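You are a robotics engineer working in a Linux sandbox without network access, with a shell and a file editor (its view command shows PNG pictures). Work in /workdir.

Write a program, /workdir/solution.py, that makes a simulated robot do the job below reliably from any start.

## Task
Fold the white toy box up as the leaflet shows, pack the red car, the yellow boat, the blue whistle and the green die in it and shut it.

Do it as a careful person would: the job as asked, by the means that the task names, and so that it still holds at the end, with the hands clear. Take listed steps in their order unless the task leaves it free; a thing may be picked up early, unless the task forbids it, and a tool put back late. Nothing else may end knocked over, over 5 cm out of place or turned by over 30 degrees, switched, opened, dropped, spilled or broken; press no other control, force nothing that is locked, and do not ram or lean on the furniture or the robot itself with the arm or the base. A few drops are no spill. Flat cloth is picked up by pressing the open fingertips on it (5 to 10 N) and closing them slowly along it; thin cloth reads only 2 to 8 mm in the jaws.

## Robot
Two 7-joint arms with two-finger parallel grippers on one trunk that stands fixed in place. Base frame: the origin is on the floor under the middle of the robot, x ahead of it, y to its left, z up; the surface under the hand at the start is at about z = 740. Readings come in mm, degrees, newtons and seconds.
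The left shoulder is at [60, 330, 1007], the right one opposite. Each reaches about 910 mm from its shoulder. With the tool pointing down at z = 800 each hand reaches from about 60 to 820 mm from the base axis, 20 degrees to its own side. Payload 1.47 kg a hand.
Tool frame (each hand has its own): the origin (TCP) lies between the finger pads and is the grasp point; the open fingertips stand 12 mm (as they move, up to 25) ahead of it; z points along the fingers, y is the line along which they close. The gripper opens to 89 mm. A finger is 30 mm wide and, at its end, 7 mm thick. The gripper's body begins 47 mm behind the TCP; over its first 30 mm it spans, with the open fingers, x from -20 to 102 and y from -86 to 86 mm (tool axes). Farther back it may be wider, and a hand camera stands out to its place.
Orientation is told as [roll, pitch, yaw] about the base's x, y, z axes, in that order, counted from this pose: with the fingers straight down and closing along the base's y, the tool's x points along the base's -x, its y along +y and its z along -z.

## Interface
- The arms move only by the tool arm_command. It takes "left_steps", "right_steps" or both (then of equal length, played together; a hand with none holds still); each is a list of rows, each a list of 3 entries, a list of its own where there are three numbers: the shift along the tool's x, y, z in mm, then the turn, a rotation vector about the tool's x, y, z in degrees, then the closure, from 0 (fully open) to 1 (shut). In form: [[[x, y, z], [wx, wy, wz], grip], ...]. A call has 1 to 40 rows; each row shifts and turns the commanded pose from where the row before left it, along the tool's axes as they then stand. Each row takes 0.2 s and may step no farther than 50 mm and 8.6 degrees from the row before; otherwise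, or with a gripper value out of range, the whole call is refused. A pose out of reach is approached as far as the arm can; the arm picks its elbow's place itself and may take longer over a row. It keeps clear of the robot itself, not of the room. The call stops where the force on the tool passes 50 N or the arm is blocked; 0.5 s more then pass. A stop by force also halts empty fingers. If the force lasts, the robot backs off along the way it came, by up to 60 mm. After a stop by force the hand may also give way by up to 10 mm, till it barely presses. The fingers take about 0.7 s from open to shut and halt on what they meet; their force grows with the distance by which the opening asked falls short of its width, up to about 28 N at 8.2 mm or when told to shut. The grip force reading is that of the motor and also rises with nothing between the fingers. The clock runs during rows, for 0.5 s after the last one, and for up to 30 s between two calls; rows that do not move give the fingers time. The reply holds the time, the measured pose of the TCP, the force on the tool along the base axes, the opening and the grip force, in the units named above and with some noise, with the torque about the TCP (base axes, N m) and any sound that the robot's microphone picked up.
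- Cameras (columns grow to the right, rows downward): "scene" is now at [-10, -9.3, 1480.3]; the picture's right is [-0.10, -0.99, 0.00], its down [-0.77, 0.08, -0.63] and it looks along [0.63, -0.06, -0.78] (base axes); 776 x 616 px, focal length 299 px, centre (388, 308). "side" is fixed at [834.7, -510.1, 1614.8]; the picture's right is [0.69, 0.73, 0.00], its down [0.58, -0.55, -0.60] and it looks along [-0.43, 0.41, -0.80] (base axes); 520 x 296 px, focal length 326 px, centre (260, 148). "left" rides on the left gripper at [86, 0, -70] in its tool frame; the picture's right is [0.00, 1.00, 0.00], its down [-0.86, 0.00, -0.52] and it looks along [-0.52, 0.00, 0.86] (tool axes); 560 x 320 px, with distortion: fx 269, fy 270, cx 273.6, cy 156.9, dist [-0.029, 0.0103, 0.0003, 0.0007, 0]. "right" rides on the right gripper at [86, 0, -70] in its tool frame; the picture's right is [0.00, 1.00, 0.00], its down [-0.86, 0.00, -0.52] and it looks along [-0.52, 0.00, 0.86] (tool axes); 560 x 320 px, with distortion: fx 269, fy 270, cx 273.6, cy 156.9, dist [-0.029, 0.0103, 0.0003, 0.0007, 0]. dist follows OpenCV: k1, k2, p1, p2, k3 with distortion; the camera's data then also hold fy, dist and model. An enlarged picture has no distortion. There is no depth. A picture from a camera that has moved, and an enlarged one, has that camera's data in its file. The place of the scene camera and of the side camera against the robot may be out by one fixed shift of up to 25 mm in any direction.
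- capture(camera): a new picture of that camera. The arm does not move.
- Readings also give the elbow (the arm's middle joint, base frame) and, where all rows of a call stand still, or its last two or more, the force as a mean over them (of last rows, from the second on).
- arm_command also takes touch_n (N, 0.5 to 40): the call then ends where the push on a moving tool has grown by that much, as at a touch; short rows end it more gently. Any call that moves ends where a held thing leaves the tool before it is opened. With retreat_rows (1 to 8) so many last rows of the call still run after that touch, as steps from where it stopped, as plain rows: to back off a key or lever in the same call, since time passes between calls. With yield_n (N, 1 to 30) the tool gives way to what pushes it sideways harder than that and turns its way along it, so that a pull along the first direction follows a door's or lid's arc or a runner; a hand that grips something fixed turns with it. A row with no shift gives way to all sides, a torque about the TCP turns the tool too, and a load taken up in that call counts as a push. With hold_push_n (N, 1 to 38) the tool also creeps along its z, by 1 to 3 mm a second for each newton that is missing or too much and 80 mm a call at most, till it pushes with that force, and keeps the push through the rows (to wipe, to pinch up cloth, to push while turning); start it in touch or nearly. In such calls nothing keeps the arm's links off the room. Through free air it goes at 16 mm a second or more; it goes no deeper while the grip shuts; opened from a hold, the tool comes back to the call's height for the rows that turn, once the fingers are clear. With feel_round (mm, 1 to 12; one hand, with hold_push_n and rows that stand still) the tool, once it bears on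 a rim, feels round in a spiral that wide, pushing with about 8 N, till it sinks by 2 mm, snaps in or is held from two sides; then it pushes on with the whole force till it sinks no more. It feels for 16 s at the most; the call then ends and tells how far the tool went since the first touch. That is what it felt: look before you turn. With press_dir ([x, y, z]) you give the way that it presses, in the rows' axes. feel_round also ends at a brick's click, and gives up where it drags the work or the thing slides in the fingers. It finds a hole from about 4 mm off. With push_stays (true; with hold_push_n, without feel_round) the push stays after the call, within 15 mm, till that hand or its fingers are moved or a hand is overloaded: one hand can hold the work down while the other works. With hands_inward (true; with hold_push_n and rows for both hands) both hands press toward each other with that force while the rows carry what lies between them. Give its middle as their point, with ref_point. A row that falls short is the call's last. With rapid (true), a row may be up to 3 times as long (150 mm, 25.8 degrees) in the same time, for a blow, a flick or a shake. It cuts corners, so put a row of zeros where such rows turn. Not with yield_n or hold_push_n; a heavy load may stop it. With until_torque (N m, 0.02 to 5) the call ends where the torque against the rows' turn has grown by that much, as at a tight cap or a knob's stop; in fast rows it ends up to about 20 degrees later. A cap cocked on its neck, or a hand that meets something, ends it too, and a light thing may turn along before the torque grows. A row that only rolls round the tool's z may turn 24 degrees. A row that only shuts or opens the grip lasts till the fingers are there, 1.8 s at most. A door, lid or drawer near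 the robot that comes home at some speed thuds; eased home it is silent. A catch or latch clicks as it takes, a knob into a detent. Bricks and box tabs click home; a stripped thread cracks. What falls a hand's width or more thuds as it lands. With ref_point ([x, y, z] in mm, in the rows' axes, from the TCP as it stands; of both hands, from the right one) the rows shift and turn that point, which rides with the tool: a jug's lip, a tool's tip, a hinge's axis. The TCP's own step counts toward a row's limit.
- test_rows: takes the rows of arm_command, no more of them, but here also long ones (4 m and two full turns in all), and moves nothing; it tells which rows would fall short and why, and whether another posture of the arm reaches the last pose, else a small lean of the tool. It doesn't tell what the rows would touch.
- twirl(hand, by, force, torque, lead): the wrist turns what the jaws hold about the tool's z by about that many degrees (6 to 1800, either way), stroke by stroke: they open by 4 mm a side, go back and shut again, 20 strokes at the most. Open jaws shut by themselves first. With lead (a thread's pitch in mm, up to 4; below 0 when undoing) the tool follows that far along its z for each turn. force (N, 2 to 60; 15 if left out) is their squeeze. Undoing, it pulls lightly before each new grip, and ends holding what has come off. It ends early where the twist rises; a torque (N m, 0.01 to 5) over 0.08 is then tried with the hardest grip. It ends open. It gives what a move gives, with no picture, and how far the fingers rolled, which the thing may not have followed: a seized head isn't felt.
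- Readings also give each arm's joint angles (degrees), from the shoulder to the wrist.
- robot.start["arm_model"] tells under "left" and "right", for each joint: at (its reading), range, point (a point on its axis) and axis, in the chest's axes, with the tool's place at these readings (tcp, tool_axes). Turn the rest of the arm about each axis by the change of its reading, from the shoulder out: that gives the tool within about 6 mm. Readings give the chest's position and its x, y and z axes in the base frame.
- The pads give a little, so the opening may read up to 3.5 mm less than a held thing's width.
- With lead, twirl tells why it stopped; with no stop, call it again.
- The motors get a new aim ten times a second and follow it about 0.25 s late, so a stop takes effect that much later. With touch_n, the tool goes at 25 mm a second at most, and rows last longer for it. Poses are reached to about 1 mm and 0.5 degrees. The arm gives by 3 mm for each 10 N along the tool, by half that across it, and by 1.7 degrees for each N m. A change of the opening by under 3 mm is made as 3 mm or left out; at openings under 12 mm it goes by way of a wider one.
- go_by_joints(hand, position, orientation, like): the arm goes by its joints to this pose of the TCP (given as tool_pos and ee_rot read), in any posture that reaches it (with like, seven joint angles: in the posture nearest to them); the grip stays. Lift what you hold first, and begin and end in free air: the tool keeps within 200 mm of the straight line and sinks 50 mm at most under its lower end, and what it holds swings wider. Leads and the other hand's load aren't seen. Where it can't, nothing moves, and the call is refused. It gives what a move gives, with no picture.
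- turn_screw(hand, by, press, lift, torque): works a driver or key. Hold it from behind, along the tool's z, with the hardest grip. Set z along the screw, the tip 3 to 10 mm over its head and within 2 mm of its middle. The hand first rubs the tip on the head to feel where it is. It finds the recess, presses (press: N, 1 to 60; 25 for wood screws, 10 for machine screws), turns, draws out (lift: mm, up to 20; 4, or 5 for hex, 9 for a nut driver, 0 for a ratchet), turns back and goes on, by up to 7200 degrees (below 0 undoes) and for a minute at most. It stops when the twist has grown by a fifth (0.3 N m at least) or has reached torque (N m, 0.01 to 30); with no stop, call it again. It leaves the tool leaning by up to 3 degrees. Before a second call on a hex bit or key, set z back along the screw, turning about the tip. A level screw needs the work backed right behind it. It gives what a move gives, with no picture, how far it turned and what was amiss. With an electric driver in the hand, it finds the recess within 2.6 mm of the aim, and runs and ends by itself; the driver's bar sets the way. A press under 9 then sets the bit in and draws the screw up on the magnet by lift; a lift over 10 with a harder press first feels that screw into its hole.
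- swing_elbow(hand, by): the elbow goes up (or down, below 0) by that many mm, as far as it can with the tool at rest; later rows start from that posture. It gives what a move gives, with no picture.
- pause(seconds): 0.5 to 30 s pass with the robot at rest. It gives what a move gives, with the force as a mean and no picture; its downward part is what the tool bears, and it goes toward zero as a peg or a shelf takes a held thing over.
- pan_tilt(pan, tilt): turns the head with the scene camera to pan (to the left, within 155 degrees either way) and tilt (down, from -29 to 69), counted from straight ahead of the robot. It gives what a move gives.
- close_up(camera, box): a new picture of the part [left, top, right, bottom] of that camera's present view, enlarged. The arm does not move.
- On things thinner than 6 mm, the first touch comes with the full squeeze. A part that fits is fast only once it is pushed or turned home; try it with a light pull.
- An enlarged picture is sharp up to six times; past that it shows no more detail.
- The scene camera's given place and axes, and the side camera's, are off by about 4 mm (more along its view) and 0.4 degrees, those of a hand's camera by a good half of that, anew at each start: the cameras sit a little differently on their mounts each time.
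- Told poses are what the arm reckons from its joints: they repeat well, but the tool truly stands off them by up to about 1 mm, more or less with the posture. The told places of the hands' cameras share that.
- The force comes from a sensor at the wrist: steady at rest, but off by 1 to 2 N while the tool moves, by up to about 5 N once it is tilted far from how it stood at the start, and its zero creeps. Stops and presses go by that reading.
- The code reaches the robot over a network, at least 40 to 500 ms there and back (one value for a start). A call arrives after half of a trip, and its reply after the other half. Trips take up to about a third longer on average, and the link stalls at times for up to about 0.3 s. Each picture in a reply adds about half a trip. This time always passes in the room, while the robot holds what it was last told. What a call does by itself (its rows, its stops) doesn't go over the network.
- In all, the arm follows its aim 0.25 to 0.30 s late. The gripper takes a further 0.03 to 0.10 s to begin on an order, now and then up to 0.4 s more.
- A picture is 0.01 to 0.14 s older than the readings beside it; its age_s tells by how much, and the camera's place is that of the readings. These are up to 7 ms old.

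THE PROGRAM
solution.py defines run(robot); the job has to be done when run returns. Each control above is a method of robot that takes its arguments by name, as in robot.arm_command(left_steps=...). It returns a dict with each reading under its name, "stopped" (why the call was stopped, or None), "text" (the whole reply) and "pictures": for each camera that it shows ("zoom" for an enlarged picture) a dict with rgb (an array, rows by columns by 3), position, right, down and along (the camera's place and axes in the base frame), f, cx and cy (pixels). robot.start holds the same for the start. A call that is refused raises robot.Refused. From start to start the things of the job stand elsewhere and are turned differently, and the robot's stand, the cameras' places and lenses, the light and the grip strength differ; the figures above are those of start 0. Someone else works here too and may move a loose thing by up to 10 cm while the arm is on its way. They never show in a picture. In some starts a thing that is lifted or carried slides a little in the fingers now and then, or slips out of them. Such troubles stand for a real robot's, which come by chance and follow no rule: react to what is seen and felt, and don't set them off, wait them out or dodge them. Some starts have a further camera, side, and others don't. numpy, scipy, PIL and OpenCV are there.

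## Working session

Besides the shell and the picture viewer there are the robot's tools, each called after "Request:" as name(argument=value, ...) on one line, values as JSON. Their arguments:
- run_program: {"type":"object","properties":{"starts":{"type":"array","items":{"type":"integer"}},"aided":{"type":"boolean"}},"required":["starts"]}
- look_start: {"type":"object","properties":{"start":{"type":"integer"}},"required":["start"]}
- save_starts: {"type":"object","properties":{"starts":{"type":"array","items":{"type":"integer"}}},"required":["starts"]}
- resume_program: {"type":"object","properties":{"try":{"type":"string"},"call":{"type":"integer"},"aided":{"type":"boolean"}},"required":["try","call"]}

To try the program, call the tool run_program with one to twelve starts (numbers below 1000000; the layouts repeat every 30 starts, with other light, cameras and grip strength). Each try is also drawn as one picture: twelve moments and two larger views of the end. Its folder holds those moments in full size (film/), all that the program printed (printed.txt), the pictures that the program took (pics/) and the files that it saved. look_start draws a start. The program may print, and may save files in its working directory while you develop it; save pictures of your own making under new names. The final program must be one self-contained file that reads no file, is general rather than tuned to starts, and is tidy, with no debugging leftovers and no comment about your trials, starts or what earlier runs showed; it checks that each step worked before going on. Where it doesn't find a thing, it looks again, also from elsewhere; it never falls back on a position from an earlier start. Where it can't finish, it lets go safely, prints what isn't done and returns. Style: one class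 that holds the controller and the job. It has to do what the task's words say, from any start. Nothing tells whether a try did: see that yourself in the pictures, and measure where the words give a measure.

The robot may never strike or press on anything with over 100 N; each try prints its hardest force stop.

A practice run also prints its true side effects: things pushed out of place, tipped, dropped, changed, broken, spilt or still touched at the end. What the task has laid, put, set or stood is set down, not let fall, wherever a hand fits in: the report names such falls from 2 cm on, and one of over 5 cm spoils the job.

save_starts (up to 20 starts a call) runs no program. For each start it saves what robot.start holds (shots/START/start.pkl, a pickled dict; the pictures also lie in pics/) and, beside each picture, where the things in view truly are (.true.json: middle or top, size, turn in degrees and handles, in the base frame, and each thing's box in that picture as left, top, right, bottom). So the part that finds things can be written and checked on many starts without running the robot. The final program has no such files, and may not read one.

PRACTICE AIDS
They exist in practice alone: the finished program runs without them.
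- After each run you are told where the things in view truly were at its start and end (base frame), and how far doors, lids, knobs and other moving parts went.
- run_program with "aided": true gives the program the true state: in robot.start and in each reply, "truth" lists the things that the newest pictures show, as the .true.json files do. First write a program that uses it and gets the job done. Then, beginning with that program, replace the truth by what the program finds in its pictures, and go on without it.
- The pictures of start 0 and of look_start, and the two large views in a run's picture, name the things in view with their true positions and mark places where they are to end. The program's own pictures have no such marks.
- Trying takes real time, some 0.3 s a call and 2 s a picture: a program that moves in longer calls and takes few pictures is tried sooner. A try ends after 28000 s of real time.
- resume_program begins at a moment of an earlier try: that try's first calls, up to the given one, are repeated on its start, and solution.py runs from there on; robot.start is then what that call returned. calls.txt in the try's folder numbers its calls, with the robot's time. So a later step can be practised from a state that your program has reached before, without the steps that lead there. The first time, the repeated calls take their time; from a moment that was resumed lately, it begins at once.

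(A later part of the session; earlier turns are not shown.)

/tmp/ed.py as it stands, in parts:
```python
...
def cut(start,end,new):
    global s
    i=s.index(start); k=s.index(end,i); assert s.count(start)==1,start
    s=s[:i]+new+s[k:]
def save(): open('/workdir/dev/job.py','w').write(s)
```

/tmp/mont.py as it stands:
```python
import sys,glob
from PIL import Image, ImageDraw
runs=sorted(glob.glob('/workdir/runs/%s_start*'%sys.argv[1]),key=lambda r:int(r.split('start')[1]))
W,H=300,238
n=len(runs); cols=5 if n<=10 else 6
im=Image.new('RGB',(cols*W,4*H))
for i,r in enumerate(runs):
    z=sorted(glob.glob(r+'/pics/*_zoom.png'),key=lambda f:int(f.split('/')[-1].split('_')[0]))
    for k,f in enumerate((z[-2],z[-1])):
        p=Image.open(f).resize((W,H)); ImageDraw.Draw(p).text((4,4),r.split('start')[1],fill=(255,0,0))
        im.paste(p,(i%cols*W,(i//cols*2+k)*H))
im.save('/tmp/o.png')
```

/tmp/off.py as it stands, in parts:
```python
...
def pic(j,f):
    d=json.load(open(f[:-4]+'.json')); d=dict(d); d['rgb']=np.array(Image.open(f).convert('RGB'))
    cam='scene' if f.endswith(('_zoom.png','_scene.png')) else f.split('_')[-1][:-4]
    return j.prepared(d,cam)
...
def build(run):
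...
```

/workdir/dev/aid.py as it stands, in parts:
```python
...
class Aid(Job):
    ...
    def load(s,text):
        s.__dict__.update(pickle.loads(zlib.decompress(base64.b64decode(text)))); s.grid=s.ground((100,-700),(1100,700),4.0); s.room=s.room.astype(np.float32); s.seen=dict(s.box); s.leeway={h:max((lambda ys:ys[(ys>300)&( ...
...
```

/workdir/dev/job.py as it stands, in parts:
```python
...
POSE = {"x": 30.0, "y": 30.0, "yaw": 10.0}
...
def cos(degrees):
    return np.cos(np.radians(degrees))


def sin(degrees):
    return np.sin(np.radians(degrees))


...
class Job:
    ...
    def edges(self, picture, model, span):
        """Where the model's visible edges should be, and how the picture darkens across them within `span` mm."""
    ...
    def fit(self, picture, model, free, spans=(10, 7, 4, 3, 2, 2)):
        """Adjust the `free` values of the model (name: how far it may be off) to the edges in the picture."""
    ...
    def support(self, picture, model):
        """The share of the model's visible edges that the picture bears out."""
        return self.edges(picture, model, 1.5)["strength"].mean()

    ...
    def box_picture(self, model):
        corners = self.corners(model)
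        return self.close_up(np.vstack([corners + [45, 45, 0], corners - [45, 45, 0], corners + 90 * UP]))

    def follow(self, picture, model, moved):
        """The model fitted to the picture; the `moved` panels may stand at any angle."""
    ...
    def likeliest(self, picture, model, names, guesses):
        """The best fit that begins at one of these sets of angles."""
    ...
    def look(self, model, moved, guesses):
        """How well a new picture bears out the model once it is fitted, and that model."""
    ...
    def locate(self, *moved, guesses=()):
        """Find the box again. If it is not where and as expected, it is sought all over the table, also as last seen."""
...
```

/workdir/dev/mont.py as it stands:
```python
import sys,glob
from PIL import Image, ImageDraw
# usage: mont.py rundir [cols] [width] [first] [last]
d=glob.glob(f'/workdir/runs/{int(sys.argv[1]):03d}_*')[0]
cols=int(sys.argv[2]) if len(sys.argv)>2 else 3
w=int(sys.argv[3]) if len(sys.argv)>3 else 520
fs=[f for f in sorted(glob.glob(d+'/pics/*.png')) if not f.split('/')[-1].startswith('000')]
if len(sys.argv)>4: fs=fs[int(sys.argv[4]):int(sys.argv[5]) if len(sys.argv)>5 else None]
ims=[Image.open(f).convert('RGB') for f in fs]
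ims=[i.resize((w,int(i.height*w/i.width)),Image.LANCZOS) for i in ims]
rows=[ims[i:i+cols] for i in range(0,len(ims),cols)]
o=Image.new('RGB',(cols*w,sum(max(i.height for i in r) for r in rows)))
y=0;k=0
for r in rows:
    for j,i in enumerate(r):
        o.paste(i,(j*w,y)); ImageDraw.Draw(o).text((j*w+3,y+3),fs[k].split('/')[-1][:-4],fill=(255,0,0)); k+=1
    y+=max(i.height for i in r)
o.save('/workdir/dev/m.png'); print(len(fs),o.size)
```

View /tmp/o.png

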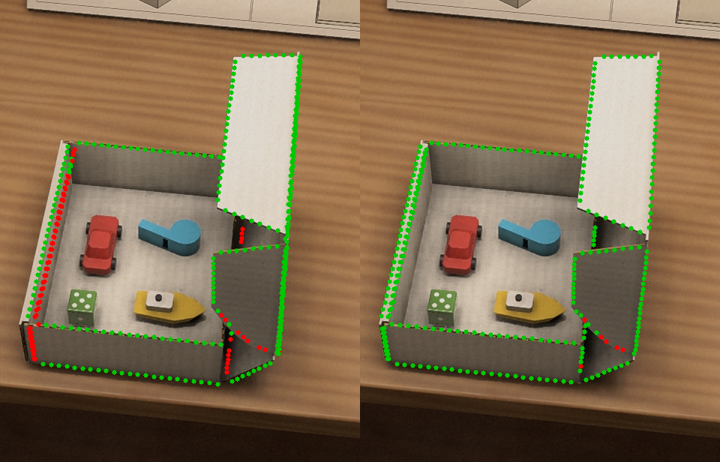

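```bash
cd /workdir; cmp solution.py dev/final_086.py && echo same; wc -l solution.py; cat /tmp/t7.py; cat /tmp/off.py; python3 /tmp/mont.py 086
```

```text
same
1452 solution.py
exec(open('/tmp/off.py').read())
j,fs=build('086_start160'); P=lambda k:pic(j,[f for f in fs if '/%d_'%k in f][0])
m={**j.box,**dict.fromkeys(family('floor')[1:],89.5),'floor':0.,'back wall':37.,'lid':0.,'flap':81.,'near wing':91.,'far wing':90.,'yaw':-90.}
w=P(555); m=j.search(w,m,[-92,-90,-88]); m=j.fit(w,m,POSE,spans=(16,10,7,5)); p=P(557)
m=j.fit(p,m,{**POSE,'dz':10.,'back wall':8.,'lid':5.,'flap':5.},spans=(14,10,7,4,3,2)); m=j.follow(p,m,())
show=lambda t,p,m:print(t,'%.2f'%j.support(p,m),np.array([m[k] for k in ('x','y','yaw','back wall','lid','flap')]))
show('before',p,m); pickle.dump(m,open('/tmp/m160.pkl','wb'))
p=P(579); G=[(wall, lid) for wall in (2, 12, 22, 29, 36, 43, 50, 88) for lid in range(0, 94, 4)]
t=time.time(); a=j.likeliest(p,m,('back wall','lid'),G); show('likeliest %.0fs'%(time.time()-t),p,a)
b=j.fit(p,{**m,'back wall':48.,'lid':43.,'y':m['y']+12},{**POSE,'back wall':12.,'lid':12.},spans=(14,10,7,4,3,2,2)); show('true guess',p,b)
ims=[]
for q in (a,b):
    im=p['rgb'].copy(); e=j.edges(p,q,1.5)
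    for u,s in zip(e['pixel'],e['strength']): cv2.circle(im,tuple(u.astype(int)),3,(0,200,0) if s>.5 else (255,0,0),-1)
    ims.append(im[:,:480])
Image.fromarray(np.hstack(ims)).resize((720,462)).save('/tmp/o.png')
# rebuild a Job's survey state offline from the pictures of an unaided run
import sys,json,os
exec(open('/tmp/ld.py').read())
from PIL import Image
def pic(j,f):
    d=json.load(open(f[:-4]+'.json')); d=dict(d); d['rgb']=np.array(Image.open(f).convert('RGB'))
    cam='scene' if f.endswith(('_zoom.png','_scene.png')) else f.split('_')[-1][:-4]
    return j.prepared(d,cam)
def files(run): return sorted(glob.glob('/workdir/runs/%s/pics/*.png'%run),key=lambda f:int(f.split('/')[-1].split('_')[0]))
def build(run):
    c='/tmp/st_%s.pkl'%run; j=Job(R); fs=files(run)
    j.behind_arms=lambda p,pts:np.zeros(pts.shape[:-1],bool)
    sc=[f for f in fs if f.endswith('_scene.png')]
    hands=[f for f in fs[4:] if f.endswith(('_left.png','_right.png'))][:4]
    n=lambda f:int(f.split('/')[-1].split('_')[0])
    ov=[f for f in sc if n(f)>n(hands[-1])][0]
    if os.path.exists(c): j.mount,box,j.gains=pickle.load(open(c,'rb')); j.set_box(box); j.overview=pic(j,ov)
    else:
        o=pic(j,ov); m=j.search(o,j.box,range(0,360,3)); m=j.fit(o,m,{**POSE,'dz':20.},spans=(20,14,10,7,5))
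        j.mount={'dz':m.pop('dz')}; j.set_box(m); j.overview=pic(j,ov)
        for p in [j.overview]+[pic(j,f) for f in hands]:
            floor=np.array([[j.at(a,b,2) for a in range(-70,71,10)] for b in range(-50,110,10)])
            j.gains[p['camera']]=1/np.percentile(sample(p['rgb'],project(p,floor)).reshape(-1,3),70,axis=0).astype(np.float32)
        pickle.dump((j.mount,j.box,j.gains),open(c,'wb'))
    j.edge=j.find_edge()
    return j,[f for f in fs if n(f)>=n(ov)]
```

```bash
cd /workdir; grep -n "def " solution.py
```

```text
51:def unit(v):
56:def turn(axis, degrees):
60:def cos(degrees):
64:def sin(degrees):
68:def heading(v):
72:def tool_frame(camera, toward=None, lean=0.0):
79:def tip_reach(width):
84:def project(picture, points):
97:def sample(image, pixels):
102:def remounted(picture, model):
109:def hinge(outline, degrees):
119:def family(name):
124:def rim(outline):
136:def intrusion(things, tip, frame, fingers):
146:    def __init__(self, robot):
170:    def call(self, control, **arguments):
182:    def pose(self, hand):
186:    def force(self, hand):
189:    def tip(self, hand):
193:    def split(self, hand, frame):
202:    def between(self, hand, first, last, share):
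207:    def rows(self, hand, way, speed):
228:    def move(self, hand, *way, speed=200.0, loose=8.0, **options):
253:    def aimed(self, hand):
257:    def shift(self, hand, by, **options):
261:    def settle(self, hand):
265:    def jaws(self, hand, width):
270:    def push(self, hand, direction, newtons, steps, **options):
280:    def rise(self, hand):
288:    def fly(self, hand, tip, frame):
302:    def travel(self, hand, goal, frame, width):
309:    def within_reach(self, hand, tip, frame):
320:    def nearest_hand(self, place):
323:    def elbow_out(self, hand):
329:    def tuck_elbow(self, hand):
333:    def withdraw(self, hand):
342:    def wait(self, seconds):
346:    def panel_frames(self, model):
356:    def behind_arms(self, picture, points):
376:    def panel_hits(self, frames, eye, points):
389:    def edges(self, picture, model, span):
420:    def fit(self, picture, model, free, spans=(10, 7, 4, 3, 2, 2)):
428:            def across_edges(trial):
442:    def support(self, picture, model):
446:    def ground(self, low, high, step, height=0.0):
451:    def silhouette(self, model, eye, grid):
460:    def search(self, picture, model, yaws):
476:    def prepared(self, picture, camera):
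483:    def capture(self, camera):
486:    def close_up(self, points):
495:    def corners(self, model):
499:    def card_points(self):
507:    def box_top(self):
510:    def set_box(self, model):
518:    def at(self, a, b, z=0.0):
521:    def on_box(self, places):
525:    def outward(self, hand):
528:    def box_picture(self, model):
532:    def follow(self, picture, model, moved):
543:    def likeliest(self, picture, model, names, guesses):
545:        def merit(model, span=1.5):
552:    def look(self, model, moved, guesses):
563:    def locate(self, *moved, guesses=()):
584:    def survey(self):
618:    def feel_table(self):
627:    def hand_views(self, hand):
644:    def colours(self, picture, grid):
648:    def table_colours(self, picture, grid):
655:    def find_edge(self):
663:    def map_table(self):
683:    def on_map(self, layer, places):
688:    def toy_blobs(self, picture, name, low, high, step):
710:    def may_lie_at(self, name, place, camera):
715:    def sightings(self, picture, name, near, radius):
719:    def looks_for(self, name):
734:    def find_toy(self, name):
746:    def grip_on(self, hand, name):
783:    def usual_span(self, name):
786:    def footprint(self, name):
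790:    def pick(self, name):
810:    def route(self, hand, start, goal):
817:        def cost(here, there):
824:    def low_way(self, hand, goal, camera):
846:    def carry(self, hand, goal, camera):
852:    def set_down(self, hand, surface):
857:    def free_spot(self, name, crowding):
866:    def clear_away(self, name, crowding):
868:        def attempt():
872:        def done():
878:    def by_the_box(self, place):
882:    def in_tray(self, name):
886:    def packed(self, name):
891:    def stand_off(self, name):
901:    def pack(self, name):
905:        def attempt():
924:        def done():
932:    def check_packing(self):
938:    def work_place(self):
942:        def cost(x):
949:    def slide_way(self, goal):
955:    def make_room(self, goal):
961:    def slide_to(self, goal):
975:    def slide_box(self, tolerance=6):
979:        def attempt():
984:        def done():
991:    def recover(self, hand):
1003:    def let_go(self):
1012:    def achieve(self, shortfall, attempt, done, tries=4):
1027:    def crease(self, least, attempt, *names, loose=()):
1029:        def done():
1036:    def yielding(self, hand, place):
1042:    def press(self, hand, newtons):
1056:    def hold_down(self, hand, a, b, lean=25.0, newtons=36.0):
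1068:    def pinch(self, hand):
1072:    def let_up(self, hand):
1078:    def lift_edge(self, hand, crease, inward, length, frame, angle):
1104:    def ride_up(self, hand, inward, length, idle, ground):
1117:    def pry(self, hand, crease, inward, length, camera, angle):
1127:    def overfold(self, hand, hinge, inward, length, camera, angle, seconds):
1132:        def touching(t, r):
1142:    def fold_panel(self, hand, now, crease, inward, length, camera, angle, seconds=8):
1150:    def fold_side(self, side):
1153:        def attempt():
1167:    def fold_ear(self, hand, side, end, now):
1171:        def touching(t):
1181:    def fold_ears(self, which, end):
1185:        def attempt():
1194:    def front_point(self, out, z):
1197:    def raise_front(self):
1211:    def roll_over(self):
1214:        def straddle(out, z, lean, width):
1227:    def lock_front(self):
1242:    def fold_front(self):
1245:        def attempt():
1254:        def done():
1260:    def swing(self, part, *angles):
1265:        def swung(t, width, back=0.0):
1285:    def fold_back(self):
1287:        def attempt():
1293:        def done():
1299:    def fold_wing(self, side):
1302:        def attempt():
1309:    def fold_flap(self):
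1311:        def attempt():
1318:    def stand_tray(self):
1320:        def attempt():
1324:        def done():
1330:    def astride(self, fingertip, lean, side):
1335:    def pushing_lid(self, wall, lid, radius):
1342:    def hooked(self, lid):
1346:    def tucking(self, b, z, lean=35):
1351:    def raise_lid(self):
1367:    def shut_lid(self):
1387:    def press_lid(self):
1396:    def shut(self):
1397:        def attempt():
1405:        def done():
1411:    def lid_gap(self):
1418:    def place_blank(self):
1423:    def steps(self):
1438:    def run(self):
1451:def run(robot):
```

```bash
cd /workdir; sed -n 386,583p dev/job.py; sed -n 1008,1035p dev/job.py; sed -n 1318,1452p dev/job.py
```

```text
            hits.append(np.where(inside, (share - 1) * np.linalg.norm(rays, axis=1), np.inf))
        return np.array(hits)

    def edges(self, picture, model, span):
        """Where the model's visible edges should be, and how the picture darkens across them within `span` mm."""
        view, frames = remounted(picture, model), self.panel_frames(model)
        eye, own = view["position"], frames[self.rim_panel]
        facing = np.einsum("ij,ij->i", eye - own[:, :3, 3], own[:, :3, 2])
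        flat = np.column_stack([self.rim_point, 0.8 * np.sign(facing), np.ones(len(own))])
        points = np.einsum("ijk,ik->ij", own[:, :3], flat)
        outward = np.einsum("ijk,ik->ij", own[:, :3, :2], self.rim_normal)
        others = np.arange(len(PANELS))[:, None] != self.rim_panel
        covered = ((self.panel_hits(frames, eye, points - 2 * outward) < 0) & others).any(0)
        continued = ((self.panel_hits(frames, eye, points + 3 * outward) < 12) & others).any(0)
        pixels = project(view, points)
        normals = (project(view, points + np.cross(outward, own[:, :3, 2])) - pixels) @ [[0, -1], [1, 0]]
        normals *= np.sign(np.einsum("ij,ij->i", normals, project(view, points + outward) - pixels))[:, None]
        normals /= np.maximum(np.linalg.norm(normals, axis=1, keepdims=True), 1e-9)
        inside = ((pixels > 6) & (pixels < np.array(picture["rgb"].shape[1::-1]) - 6)).all(1)
        seen = inside & ~covered & ~continued & ~self.behind_arms(view, points)
        if seen.sum() < 25:
            raise RuntimeError("the box is hidden")
        distance = np.linalg.norm(points[seen] - eye, axis=1).mean()
        scale = view["f"] / distance
        offsets = np.arange(-int(2 * span * scale) - 4, int(2 * span * scale) + 5) / 2
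        profile = sample(picture["white"], pixels[seen, None] + offsets[:, None] * normals[seen, None])
        steps = (profile[:, :-6] - profile[:, 6:]) / (np.maximum(profile[:, :-6], profile[:, 6:]).clip(0) + 40)
        steps = np.where(points[seen, 2:] > self.table + 12, np.maximum(steps, -0.8 * steps), steps)
        best = np.argmax(steps * (1 - 0.5 * (offsets[3:-3] / offsets[-3]) ** 2), axis=1)
        peak = np.maximum(steps - 0.5 * steps[np.arange(len(best)), best, None], 0) * (abs(np.arange(steps.shape[1]) - best[:, None]) < 5)
        return {"panel": self.rim_panel[seen], "flat": flat[seen], "pixel": pixels[seen], "normal": normals[seen], "scale": scale,
                "offset": peak @ offsets[3:-3] / (peak.sum(1) + 1e-9), "strength": np.clip(steps.max(1) / 0.3 - 0.2, 0, 1),
                "evidence": (np.minimum(steps.max(1), 0.6) - 0.12) @ np.clip(5 * abs(facing[seen]) / distance, 0.4, 1)}

    def fit(self, picture, model, free, spans=(10, 7, 4, 3, 2, 2)):
        """Adjust the `free` values of the model (name: how far it may be off) to the edges in the picture."""
        names, spread = list(free), np.array(list(free.values()))
        model, first = dict(model), np.array([model.get(name, 0.0) for name in free])
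        values = first.copy()
        for span in spans:
            edges = self.edges(picture, model, span)

            def across_edges(trial):
                points = np.einsum("ijk,ik->ij", self.panel_frames(trial)[edges["panel"], :3], edges["flat"])
                return np.einsum("ij,ij->i", project(remounted(picture, trial), points) - edges["pixel"], edges["normal"])

            slopes = np.column_stack([across_edges({**model, name: value + 0.05}) / 0.05 for name, value in zip(names, values)])
            step = np.zeros(len(names))
            for tolerance in span * edges["scale"] * np.array([1, 0.5, 0.3, 0.2, 0.2]):
                weights = edges["strength"] / (1 + ((edges["offset"] - slopes @ step) / tolerance) ** 2) / tolerance ** 2 / 8
                step = np.linalg.solve((slopes.T * weights) @ slopes + np.diag(spread ** -2.0),
                                       (slopes.T * weights) @ edges["offset"] + (first - values) / spread ** 2)
            values = values + step
            model.update(zip(names, values))
        return model

    def support(self, picture, model):
        """The share of the model's visible edges that the picture bears out."""
        return self.edges(picture, model, 1.5)["strength"].mean()

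    def ground(self, low, high, step, height=0.0):
        """A grid of points over the table; its rows run along x."""
        x, y = np.meshgrid(np.arange(low[0], high[0], step), np.arange(low[1], high[1], step), indexing="ij")
        return np.stack([x, y, np.full_like(x, self.table + height, float)], -1)

    def silhouette(self, model, eye, grid):
        """The part of the grid that the box covers or hides from the eye."""
        mask = np.zeros(grid.shape[:2], np.uint8)
        for frame, (_, outline) in zip(self.panel_frames(model), PANELS.values()):
            rays = np.array(outline) @ frame[:3, :2].T + frame[:3, 3] - eye
            cells = (eye + rays * (grid[0, 0, 2] - eye[2]) / rays[:, 2:] - grid[0, 0]) / (grid[1, 0, 0] - grid[0, 0, 0])
            cv2.fillConvexPoly(mask, np.round(cells[:, 1::-1] * 16).astype(np.int32), 1, shift=4)
        return mask

    def search(self, picture, model, yaws):
        """The place and yaw at which the box, as now folded, best matches the white in the picture."""
        grid = self.ground((-150, -750), (1250, 750), 4.0)
        white = sample(picture["white"], project(picture, grid))
        white = np.clip(white / np.percentile(white, 97), 0, 1)
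        white[self.behind_arms(picture, grid) | (self.on_map(self.room, grid) < 1)] = 0.3
        middle, best = np.array([model["x"], model["y"]]), (-np.inf, model)
        for yaw in yaws:
            shape = self.silhouette({**model, "yaw": yaw}, picture["position"], self.ground(middle - 340, middle + 340, 4.0))
            outer, inner = cv2.dilate(shape, np.ones((7, 7))) - shape, shape - cv2.erode(shape, np.ones((7, 7)))
            scores = cv2.matchTemplate(white, (inner / inner.sum() - outer / outer.sum()).astype(np.float32), cv2.TM_CCORR)
            _, score, _, (column, row) = cv2.minMaxLoc(scores)
            if score > best[0]:
                best = score, {**model, "x": grid[row, column, 0] + 340, "y": grid[row, column, 1] + 340, "yaw": yaw}
        return best[1]

    def prepared(self, picture, camera):
        """A picture with its camera's data as arrays, the known mount error taken out and a whiteness channel."""
        rgb = picture["rgb"].astype(np.float32)
        picture = {**picture, **{k: np.array(picture[k], float) for k in ("position", "right", "down", "along")}}
        picture.update(camera=camera, white=cv2.GaussianBlur(2 * rgb[..., 2] - rgb[..., 0], (0, 0), 0.7))
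        return remounted(picture, self.mount) if camera == "scene" else picture

    def capture(self, camera):
        return self.prepared(self.call("capture", camera=camera)["pictures"][camera], camera)

    def close_up(self, points):
        """An enlarged scene picture that holds these points."""
        size = np.array(self.overview["rgb"].shape[1::-1])
        pixels = project(self.overview, points)
        half = size * np.clip((np.ptp(pixels, axis=0) / size).max() / 2, 1 / 12, 1 / 2)
        middle = np.clip((pixels.min(0) + pixels.max(0)) / 2, half, size - half)
        reply = self.call("close_up", camera="scene", box=np.r_[middle - half, middle + half].round().astype(int).tolist())
        return self.prepared(reply["pictures"]["zoom"], "scene")

    def corners(self, model):
        return np.vstack([np.array(outline) @ frame[:3, :2].T + frame[:3, 3]
                          for frame, (_, outline) in zip(self.panel_frames(model), PANELS.values())])

    def card_points(self):
        """Points all over the panels that stand clear of the table."""
        middles = np.array([np.mean(outline, axis=0) for _, outline in PANELS.values()])[self.rim_panel]
        frames = self.panel_frames(self.box)[self.rim_panel]
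        points = np.vstack([np.einsum("ijk,ik->ij", frames[:, :3, :2], middles + share * (self.rim_point - middles)) + frames[:, :3, 3]
                            for share in (0.33, 0.67, 1)])
        return points[points[:, 2] > self.table + 8]

    def box_top(self):
        return max(self.corners(self.box)[:, 2].max(), self.table + 55)

    def set_box(self, model):
        """`along` points from the front wall to the lid; `across` away from the robot."""
        self.box = model
        self.centre = np.array([model["x"], model["y"], self.table])
        self.along = np.array([cos(model["yaw"]), sin(model["yaw"]), 0.0])
        self.across = np.cross(self.along, UP) * np.sign(self.along[1])
        self.front_hand, self.lid_hand = HANDS if self.along[1] < 0 else HANDS[::-1]

    def at(self, a, b, z=0.0):
        return self.centre + a * self.across + b * self.along + z * UP

    def on_box(self, places):
        """How far places lie across and along from the middle of the box's floor."""
        return (places - self.centre) @ self.across, (places - self.centre) @ self.along

    def outward(self, hand):
        return self.along if hand == self.lid_hand else -self.along

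    def box_picture(self, model):
        corners = self.corners(model)
        return self.close_up(np.vstack([corners + [45, 45, 0], corners - [45, 45, 0], corners + 90 * UP]))

    def follow(self, picture, model, moved):
        """The model fitted to the picture; the `moved` panels may stand at any angle."""
        if moved:
            model = self.fit(picture, model, POSE, spans=(8, 4, 3))
        for name in moved:
            angles = np.arange(-46.0 if "ear" in name else -1.0, 125, 3)
            merits = [self.edges(picture, {**model, name: angle}, 1.5)["evidence"] - 0.02 * abs(angle - model[name]) for angle in angles]
            model = {**model, name: angles[np.argmax(merits)]}
        free = {name: 6.0 if name in moved else 1.5 for name in PANELS if name in moved or abs(model[name]) > 5}
        return self.fit(picture, model, {**POSE, **free}, spans=(4, 3, 2, 2) if moved else (10, 7, 4, 3, 2, 2))

    def likeliest(self, picture, model, names, guesses):
        """The best fit that begins at one of these sets of angles."""
        def merit(model, span=1.5):
            return (self.edges(picture, model, span)["strength"] - 0.5).sum()

        models = sorted(({**model, **dict(zip(names, guess))} for guess in guesses), key=lambda model: -merit(model, 4))
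        free = {**POSE, **dict.fromkeys(names, 12.0)}
        return max((self.fit(picture, model, free, spans=(14, 10, 7, 4, 3, 2, 2)) for model in models[:4]), key=merit)

    def look(self, model, moved, guesses):
        """How well a new picture bears out the model once it is fitted, and that model."""
        picture = self.box_picture(model)
        for _ in range(3):
            model = self.likeliest(picture, model, moved, guesses) if guesses else self.follow(picture, model, moved)
            if (support := self.support(picture, model)) > 0.8:
                break
            model = self.fit(picture, model, POSE, spans=(16, 10, 7, 5))
            moved = moved if guesses else (*moved, *(name for name in ("back wall", "lid") if name not in moved))
        return support, model

    def locate(self, *moved, guesses=()):
        """Find the box again. If it is not where and as expected, it is sought all over the table, also as last seen."""
        looks = [self.look(self.box, moved, guesses)]
        for model in (self.box, self.seen, self.box):
            if max(support for support, _ in looks) > (0.8 if len(looks) < 3 else 0.65):
                break
            if len(looks) == 3:
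                for hand in HANDS:
                    self.withdraw(hand)
            whole = self.capture("scene")
            model = self.search(whole, model, model["yaw"] + np.arange(-45, 46, 3))
            looks.append(self.look(self.fit(whole, model, POSE, spans=(16, 10, 7, 5)), moved, guesses))
        support, model = max(looks, key=lambda look: look[0])
        if support <= 0.65 or self.on_map(self.room, [model["x"], model["y"]]) < 1:
            raise RuntimeError("the box cannot be made out")
        if model["x"] < self.edge + 45:
            raise RuntimeError("the box is too near the table's edge to be worked on")
        self.seen = dict(model)
        self.set_box(model)

    # ------------------------------------------------------------ survey
                    action(hand)
                except RuntimeError as trouble:
                    print("While letting go:", trouble)

    def achieve(self, shortfall, attempt, done, tries=4):
        """Repeat an attempt till the look that follows it shows the step done."""
        for _ in range(tries):
            if done():
                return
            try:
                attempt()
            except RuntimeError as trouble:
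                print("Trying again:", trouble)
                self.let_go()
            for hand in sorted(HANDS, key=lambda hand: hand in self.pressed):
                self.withdraw(hand)
        if not done():
            raise RuntimeError(shortfall)

    def crease(self, least, attempt, *names, loose=()):
        """Fold till these panels stand at the `least` angle or more; the `loose` ones may move with them."""
        def done():
            self.locate(*names, *loose)
            return min(self.box[name] for name in names) >= least

        self.achieve("the %s will not stay up" % " or ".join(names), attempt, done, tries=5)

    # ------------------------------------------------------------ folding moves
    def stand_tray(self):
        """Lower the tray onto the table, which raises the lid."""
        def attempt():
            self.swing("floor", 0)
            self.box.update({"back wall": self.box["floor"] - 5, "floor": 0.0})

        def done():
            self.locate("floor", "back wall")
            return self.box["floor"] < 5

        self.achieve("the tray does not stand on the table", attempt, done)

    def astride(self, fingertip, lean, side):
        """Pose with the jaws open along the box and the leading (side 1) or the rear (side -1) fingertip at a place."""
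        frame = self.within_reach(self.lid_hand, fingertip + 33 * side * self.along, tool_frame(self.across, self.along, lean))
        return fingertip + side * 33 * frame[:, 1] * np.sign(frame[:, 1] @ self.along), frame, 66.0

    def pushing_lid(self, wall, lid, radius):
        """The leading finger behind the lid, `radius` from its crease, with the back wall and the lid at these angles."""
        t = wall + lid
        lean = np.clip(0.6 * t, 15, 47)
        place = self.at(0, 80 + 52.1 * cos(wall) + radius * cos(t), 52.1 * sin(wall) + radius * sin(t))
        return self.astride(place - (25 * (self.along * sin(lean) + UP * cos(lean)) if t < 70 else 0), lean, 1)

    def hooked(self, lid):
        """The leading finger holds the lid at this angle; the rear one, behind the back wall, keeps the box from sliding."""
        return self.astride(self.at(0, 74.3, 45), 96 - lid, -1)

    def tucking(self, b, z, lean=35):
        """Pose with the fingers' leading corner at this place before the front wall."""
        frame = tool_frame(-self.along, -self.along, lean)
        return self.at(0, b, z) + FINGER * frame[:, 0], frame, 0.0

    def raise_lid(self):
        """Stand the back wall up and tip the lid forward, while the other hand pins the front wall."""
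        wall, lid = self.box["back wall"], self.box["lid"]
        if lid < 20:
            way = [(t, 0, 137) for t in range(20, 66, 15)] + [(80, 0, 112), (90, 10, 75), (90, 30, 58)]
        else:
            # A lid that is already bent is pushed low down, so that the back wall stands up before the wings come down.
            way = [(wall - 10, lid, 35), (70, 35, 30), (90, 30, 30), (90, 42, 52)]
        self.travel(self.front_hand, *self.tucking(-64, 61, 20))
        self.pressed[self.front_hand] = self.press(self.front_hand, 15)
        tip, frame, width = self.pushing_lid(*way[0])
        self.travel(self.lid_hand, tip + 25 * self.along, frame, width)
        self.move(self.lid_hand, *[self.pushing_lid(*state) for state in way], self.hooked(49), speed=70)
        self.let_up(self.front_hand)
        self.move(self.front_hand, self.tucking(-100, 80, 25), self.tucking(-135, 125), speed=100)

    def shut_lid(self):
        """Swing the lid over, and tuck its flap in with the other hand."""
        worker, helper = self.lid_hand, self.front_hand
        if self.box["back wall"] + self.box["lid"] < 125:
            self.raise_lid()
        else:
            tip, frame, width = self.hooked(49)
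            self.travel(worker, tip + 25 * self.along, frame, width)
            self.travel(helper, *self.tucking(-135, 125))
        self.move(worker, self.hooked(49), self.hooked(58), self.hooked(66), speed=20)
        sweep = [(-118, 142), (-88, 140), (-89, 108), (-84, 90), (-72, 78), (-59, 72)]
        self.move(helper, *[self.tucking(b, z) for b, z in sweep], speed=40)
        if self.move(worker, self.hooked(72), self.hooked(76), speed=10, touch_n=10):
            raise RuntimeError("the flap does not go in")
        self.move(helper, self.tucking(-70, 72), self.tucking(-135, 120, 25), speed=50)
        self.withdraw(helper)
        self.move(worker, self.hooked(83), self.hooked(90), speed=15)
        self.wait(15)
        self.shift(worker, 25 * UP + 5 * self.along, speed=20)

    def press_lid(self):
        """Press on the lid's front edge till the flap is in to its end."""
        hand = self.lid_hand
        self.travel(hand, self.at(0, -42, 80), tool_frame(self.along), 44.0)
        self.shift(hand, -29 * UP, speed=20, loose=12)
        self.wait(15)
        self.shift(hand, 25 * UP, speed=20)
        self.wait(5)

    def shut(self):
        def attempt():
            if self.box["back wall"] + self.box["lid"] < 26:
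                self.swing("back wall", 40, 60, 75, 90, 38)
            elif self.lid_gap() > 35:
                self.shut_lid()
            else:
                self.press_lid()

        def done():
            self.locate("back wall", "lid", guesses=[(wall, lid) for wall in (2, 12, 22, 29, 36, 43, 50, 88) for lid in range(0, 94, 4)])
            return self.lid_gap() < 4.5

        self.achieve("the lid is not shut", attempt, done, tries=5)

    def lid_gap(self):
        """How far the lid's front edge stands above the front wall."""
        if self.box["back wall"] < 75:
            return np.inf
        return 52.1 * (sin(self.box["back wall"]) - 1) + 137 * sin(self.box["back wall"] + self.box["lid"])

    # ------------------------------------------------------------ the job
    def place_blank(self):
        self.make_room(self.work_place())
        self.fold_side("near")
        self.slide_box()

    def steps(self):
        return [("find the blank and the toys", self.survey),
                ("fold up the near side", self.place_blank),
                ("fold up the far side", lambda: self.fold_side("far")),
                ("fold in the front ears", lambda: self.fold_ears("front", -1)),
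                ("fold in the back ears", lambda: self.fold_ears("back", 1)),
                ("fold and lock the front wall", self.fold_front),
                ("fold up the back wall and lid", self.fold_back),
                ("fold the lid's flap", self.fold_flap),
                *[("fold the %s wing" % side, lambda side=side: self.fold_wing(side)) for side in SIDES],
                ("stand the box on its floor", self.stand_tray),
                *[("pack the " + name, lambda name=name: self.pack(name)) for name in TOYS],
                ("see that all toys are still in the box", self.check_packing),
                ("shut the lid", self.shut)]

    def run(self):
        steps, setbacks = self.steps(), 0
        while steps and setbacks < 3:
            try:
                steps[0][1]()
                steps.pop(0)
            except Exception as trouble:
                print("Could not %s: %s" % (steps[0][0], trouble))
                setbacks += 1
                self.let_go()
        print("Not done: " + "; ".join(name for name, _ in steps) if steps else "The box is folded, packed and shut.")
```

View /tmp/o.png

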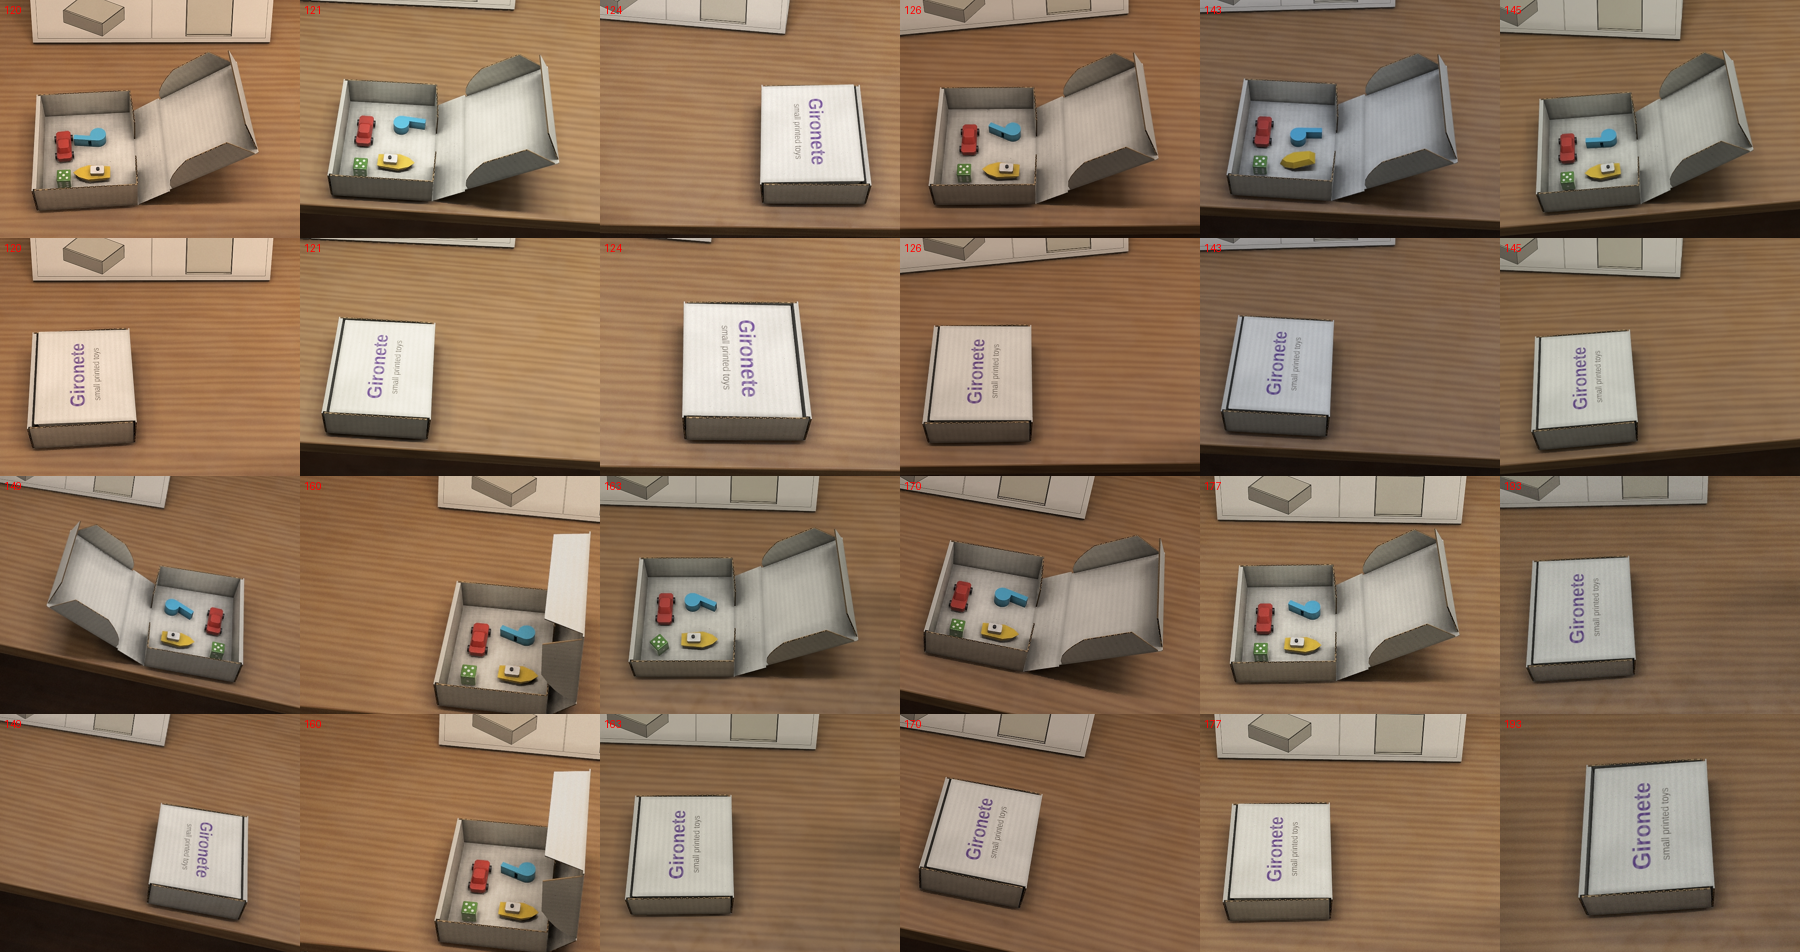

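```bash
cd /workdir; cat /tmp/ed.py; cat /tmp/ld.py; cat mkfinal.sh; tail -n 75 runs/086_start160/calls.txt | cut -c1-230; ls runs/086_start160/pics | tail -30 | tr '\n' ' '
```

```text
s=open('/workdir/dev/job.py').read()
def rep(a,b,n=1):
    global s
    assert s.count(a)==n,(s.count(a),a)
    s=s.replace(a,b)
def cut(start,end,new):
    global s
    i=s.index(start); k=s.index(end,i); assert s.count(start)==1,start
    s=s[:i]+new+s[k:]
def save(): open('/workdir/dev/job.py','w').write(s)
import sys,pickle,zlib,base64,numpy as np,cv2,glob,time
np.set_printoptions(precision=1,suppress=True,linewidth=200)
exec(open('/workdir/dev/job.py').read())
class R: start=pickle.load(open('/workdir/shots/0/start.pkl','rb'))
def load(run,n):
    st=open('/workdir/runs/%s/state%02d.txt'%(run,n)).read()
    j=Job(R); j.__dict__.update(pickle.loads(zlib.decompress(base64.b64decode(st)))); j.grid=j.ground((100,-700),(1100,700),4.0); j.room=j.room.astype(np.float32)
    return j
#!/bin/bash
{ cat dev/job.py; printf '\n\ndef run(robot):\n    Job(robot).run()\n'; } > solution.py
python3 -c "import ast;ast.parse(open('/workdir/solution.py').read())" && wc -l solution.py
478 834.3 s capture
479 834.5 s close_up
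480 834.8 s close_up
481 835.4 s capture
482 835.6 s close_up
483 838.9 s go_by_joints
484 841.0 s arm_command
485 841.1 s capture
486 843.4 s arm_command
487 845.3 s arm_command
488 846.6 s arm_command
489 851.5 s arm_command
490 853.7 s arm_command
491 854.8 s arm_command
492 856.0 s arm_command
493 857.5 s arm_command
494 859.6 s go_by_joints
495 859.7 s close_up
496 860.8 s capture
497 861.1 s close_up
498 861.3 s close_up
499 861.9 s close_up
500 863.0 s capture
501 863.2 s close_up
502 863.5 s close_up
503 864.4 s capture
504 864.7 s close_up
505 864.9 s close_up
506 866.0 s capture
507 866.2 s close_up
508 866.5 s close_up
509 867.6 s capture
510 867.9 s close_up
511 868.1 s close_up
512 875.4 s go_by_joints
513 877.9 s arm_command
514 879.2 s arm_command
515 880.0 s arm_command
516 881.6 s go_by_joints
517 883.9 s arm_command
518 889.7 s arm_command
519 891.2 s arm_command
520 892.9 s arm_command
521 895.0 s arm_command
522 899.9 s arm_command
523 901.5 s arm_command
524 904.6 s arm_command
525 905.9 s arm_command
526 908.3 s go_by_joints
527 910.2 s arm_command
528 925.9 s pause
529 927.9 s arm_command
530 929.6 s arm_command
531 932.1 s go_by_joints
532 932.2 s close_up
533 950.6 s capture
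534 951.5 s close_up
535 964.8 s capture
536 965.5 s close_up
537 978.9 s capture
538 979.9 s close_up
539 991.5 s close_up
540 1004.4 s capture
541 1005.1 s close_up
542 1016.2 s capture
543 1017.0 s close_up
544 1029.1 s capture
545 1029.8 s close_up
546 1041.1 s close_up
547 1054.9 s capture
548 1055.8 s close_up
549 1068.8 s capture
550 1069.8 s close_up
551 1083.5 s capture
552 1084.3 s close_up
585_zoom.json 585_zoom.png 586_zoom.json 586_zoom.png 587_scene.json 587_scene.png 588_zoom.json 588_zoom.png 589_scene.json 589_scene.png 590_zoom.json 590_zoom.png 591_scene.json 591_scene.png 592_zoom.json 592_zoom.png 593_zoom.json 593_zoom.png 594_scene.json 594_scene.png 595_zoom.json 595_zoom.png 596_scene.json 596_scene.png 597_zoom.json 597_zoom.png 598_scene.json 598_scene.png 599_zoom.json 599_zoom.png 
```

```bash
cd /workdir; cat > /tmp/t8.py <<'E'
exec(open('/tmp/off.py').read())
j,fs=build('086_start160'); P=lambda k:pic(j,[f for f in fs if '/%d_'%k in f][0])
m=pickle.load(open('/tmp/m160.pkl','rb')); print({k:round(float(v),1) for k,v in m.items()})
show=lambda t,p,m:print(t,'%.2f'%j.support(p,m),np.array([m[k] for k in ('x','y','yaw','back wall','lid','flap')]).round(1))
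p=P(579); G=[(wall, lid) for wall in (2, 12, 22, 29, 36, 43, 50, 88) for lid in range(0, 94, 4)]
j.box_picture=lambda m:p
for d in ({},{'flap':70.},{'flap':92.},{'near wing':80.,'far wing':80.},{'y':m['y']-8}):
    t=time.time(); s,a=j.look({**m,**d},('back wall','lid'),G); show('%s %.1fs %.2f'%(d,time.time()-t,s),p,a)
E
python3 /tmp/t8.py
```

```text
{'x': 501.6, 'y': 55.8, 'yaw': -90.5, 'floor': 0.0, 'front wall': 89.2, 'wall top': 89.6, 'inner wall': 89.5, 'back wall': 35.7, 'lid': -0.9, 'flap': 81.7, 'near side': 91.6, 'near front ear': 89.5, 'near back ear': 87.7, 'near wing': 93.3, 'far side': 89.6, 'far front ear': 89.5, 'far back ear': 87.7, 'far wing': 90.3, 'dz': 10.8}
{} 6.5s 0.95 0.95 [501.4  78.7 -90.6  46.7  44.5  81.7]
{'flap': 70.0} 7.0s 0.86 0.86 [501.4  78.7 -90.7  46.   45.4  70. ]
{'flap': 92.0} 9.8s 0.58 0.58 [501.   47.  -90.5  85.8   5.6  92. ]
{'near wing': 80.0, 'far wing': 80.0} 6.3s 0.91 0.91 [501.4  78.7 -90.6  47.1  44.   81.7]
{'y': np.float64(47.77550239797227)} 9.8s 0.57 0.57 [501.1  46.9 -90.5  85.6   6.   81.7]
```

```bash
cd /workdir; cat > /tmp/e9.py <<'E'
exec(open('/tmp/ed.py').read())
cut('    def likeliest(self','    def locate(self','''    def likeliest(self, picture, model, names, guesses):
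        """The best fit that begins at one of these sets of angles, with the box in its place or slid along its length."""
        def merit(model, span=1.5):
            return (self.edges(picture, model, span)["strength"] - 0.5).sum()

        free, fits = {**POSE, **dict.fromkeys(names, 12.0)}, []
        for slid in (0, -20, 20, -40, 40):
            place = {"x": model["x"] + slid * cos(model["yaw"]), "y": model["y"] + slid * sin(model["yaw"])}
            models = sorted(({**model, **place, **dict(zip(names, guess))} for guess in guesses), key=lambda model: -merit(model, 4))
            fits += [self.fit(picture, model, free, spans=(14, 10, 7, 4, 3, 2, 2)) for model in models[:4]]
            if self.support(picture, best := max(fits, key=merit)) > 0.8:
                break
        return best

    def look(self, model, moved, guesses):
        """How well a new picture bears out the model once it is fitted, and that model."""
        picture = self.box_picture(model)
        for _ in range(2 if guesses else 3):
            model = self.likeliest(picture, model, moved, guesses) if guesses else self.follow(picture, model, moved)
            if (support := self.support(picture, model)) > 0.8:
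                break
            model = self.fit(picture, model, POSE, spans=(16, 10, 7, 5))
            moved = moved if guesses else (*moved, *(name for name in ("back wall", "lid") if name not in moved))
        return support, model

''')
save()
E
python3 /tmp/e9.py; sed -i "s/{'y':m\['y'\]-8})/{'y':m['y']-8},{'y':m['y']-20},{'y':m['y']+45},{'flap':95.,'y':m['y']-5})/" /tmp/t8.py; python3 /tmp/t8.py; grep -n "guesses" dev/job.py; sed -n 1036,1078p dev/job.py
```

```text
{'x': 501.6, 'y': 55.8, 'yaw': -90.5, 'floor': 0.0, 'front wall': 89.2, 'wall top': 89.6, 'inner wall': 89.5, 'back wall': 35.7, 'lid': -0.9, 'flap': 81.7, 'near side': 91.6, 'near front ear': 89.5, 'near back ear': 87.7, 'near wing': 93.3, 'far side': 89.6, 'far front ear': 89.5, 'far back ear': 87.7, 'far wing': 90.3, 'dz': 10.8}
{} 7.8s 0.95 0.95 [501.4  78.7 -90.6  46.7  44.4  81.7]
{'flap': 70.0} 7.2s 0.86 0.86 [501.4  78.7 -90.7  46.   45.4  70. ]
{'flap': 92.0} 6.8s 0.93 0.93 [501.4  78.7 -90.6  47.5  43.4  92. ]
{'near wing': 80.0, 'far wing': 80.0} 6.3s 0.91 0.91 [501.4  78.7 -90.6  47.2  43.9  81.7]
{'y': np.float64(47.77550239797227)} 7.9s 0.95 0.95 [501.4  78.7 -90.6  46.7  44.5  81.7]
{'y': np.float64(35.77550239797227)} 14.9s 0.95 0.95 [501.4  78.7 -90.6  46.7  44.5  81.7]
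{'y': np.float64(100.77550239797228)} 4.2s 0.95 0.95 [501.4  78.7 -90.6  46.8  44.4  81.7]
{'flap': 95.0, 'y': np.float64(50.77550239797227)} 7.9s 0.92 0.92 [501.4  78.7 -90.6  46.9  44.1  95. ]
543:    def likeliest(self, picture, model, names, guesses):
551:            models = sorted(({**model, **place, **dict(zip(names, guess))} for guess in guesses), key=lambda model: -merit(model, 4))
557:    def look(self, model, moved, guesses):
560:        for _ in range(2 if guesses else 3):
561:            model = self.likeliest(picture, model, moved, guesses) if guesses else self.follow(picture, model, moved)
565:            moved = moved if guesses else (*moved, *(name for name in ("back wall", "lid") if name not in moved))
568:    def locate(self, *moved, guesses=()):
570:        looks = [self.look(self.box, moved, guesses)]
579:            looks.append(self.look(self.fit(whole, model, POSE, spans=(16, 10, 7, 5)), moved, guesses))
931:            self.locate("floor", "back wall", guesses=[(0, fold), (fold, 0), (0, fold / 2)])
1260:            self.locate(*walls, guesses=[(90, 90, 90)] if self.clicks >= 2 else [(0, 0, 0), (0, 40, 40), (52, 50, 50), (90, 90, 90)])
1411:            self.locate("back wall", "lid", guesses=[(wall, lid) for wall in (2, 12, 22, 29, 36, 43, 50, 88) for lid in range(0, 94, 4)])
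            return min(self.box[name] for name in names) >= least

        self.achieve("the %s will not stay up" % " or ".join(names), attempt, done, tries=5)

    # ------------------------------------------------------------ folding moves
    def yielding(self, hand, place):
        """The shift of the aim that adds one newton of downward push, and no sideways one."""
        arm = place - SHOULDER[hand]
        reach = np.linalg.norm(arm[:2])
        return -UP * 0.15 + 1.5e-6 * reach * (arm[2] * np.r_[arm[:2], 0] / reach - reach * UP)

    def press(self, hand, newtons):
        """Press straight down from just above a surface; returns the shift of the aim."""
        idle, tip = self.force(hand)[2], self.aimed(hand)[0]
        step = self.yielding(hand, tip)
        self.move(hand, (tip - 3 * UP, *self.aimed(hand)[1:]),
                  (tip - 3 * UP + step * newtons, *self.aimed(hand)[1:]), speed=30, loose=45)
        for _ in range(2):
            missing = newtons - (self.force(hand)[2] - idle)
            if abs(missing) > 2 + 0.05 * newtons:
                self.shift(hand, step * np.clip(missing, -12, 12), speed=30, loose=45)
        if self.force(hand)[2] - idle < 0.5 * newtons - 3:
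            raise RuntimeError("the finger finds nothing to press on")
        return self.aimed(hand)[0] - tip

    def hold_down(self, hand, a, b, lean=25.0, newtons=36.0):
        """Pin the box with a fingertip, and see that it still lies where it was seen."""
        for _ in range(3):
            before, tip = self.centre, self.at(a, b, 5 + 7 * sin(lean))
            self.travel(hand, tip, self.within_reach(hand, tip, tool_frame(self.across, self.outward(hand), lean)), 0.0)
            self.pressed[hand] = self.press(hand, newtons)
            self.locate()
            if hand in self.pressed and np.linalg.norm(self.centre - before) < 8:
                return
            self.withdraw(hand)
        raise RuntimeError("the box does not lie still")

    def pinch(self, hand):
        if self.jaws(hand, 0.0) < 0.8:
            raise RuntimeError("the fingers missed the card")

    def let_up(self, hand):
        tip, frame, width = self.aimed(hand)
```

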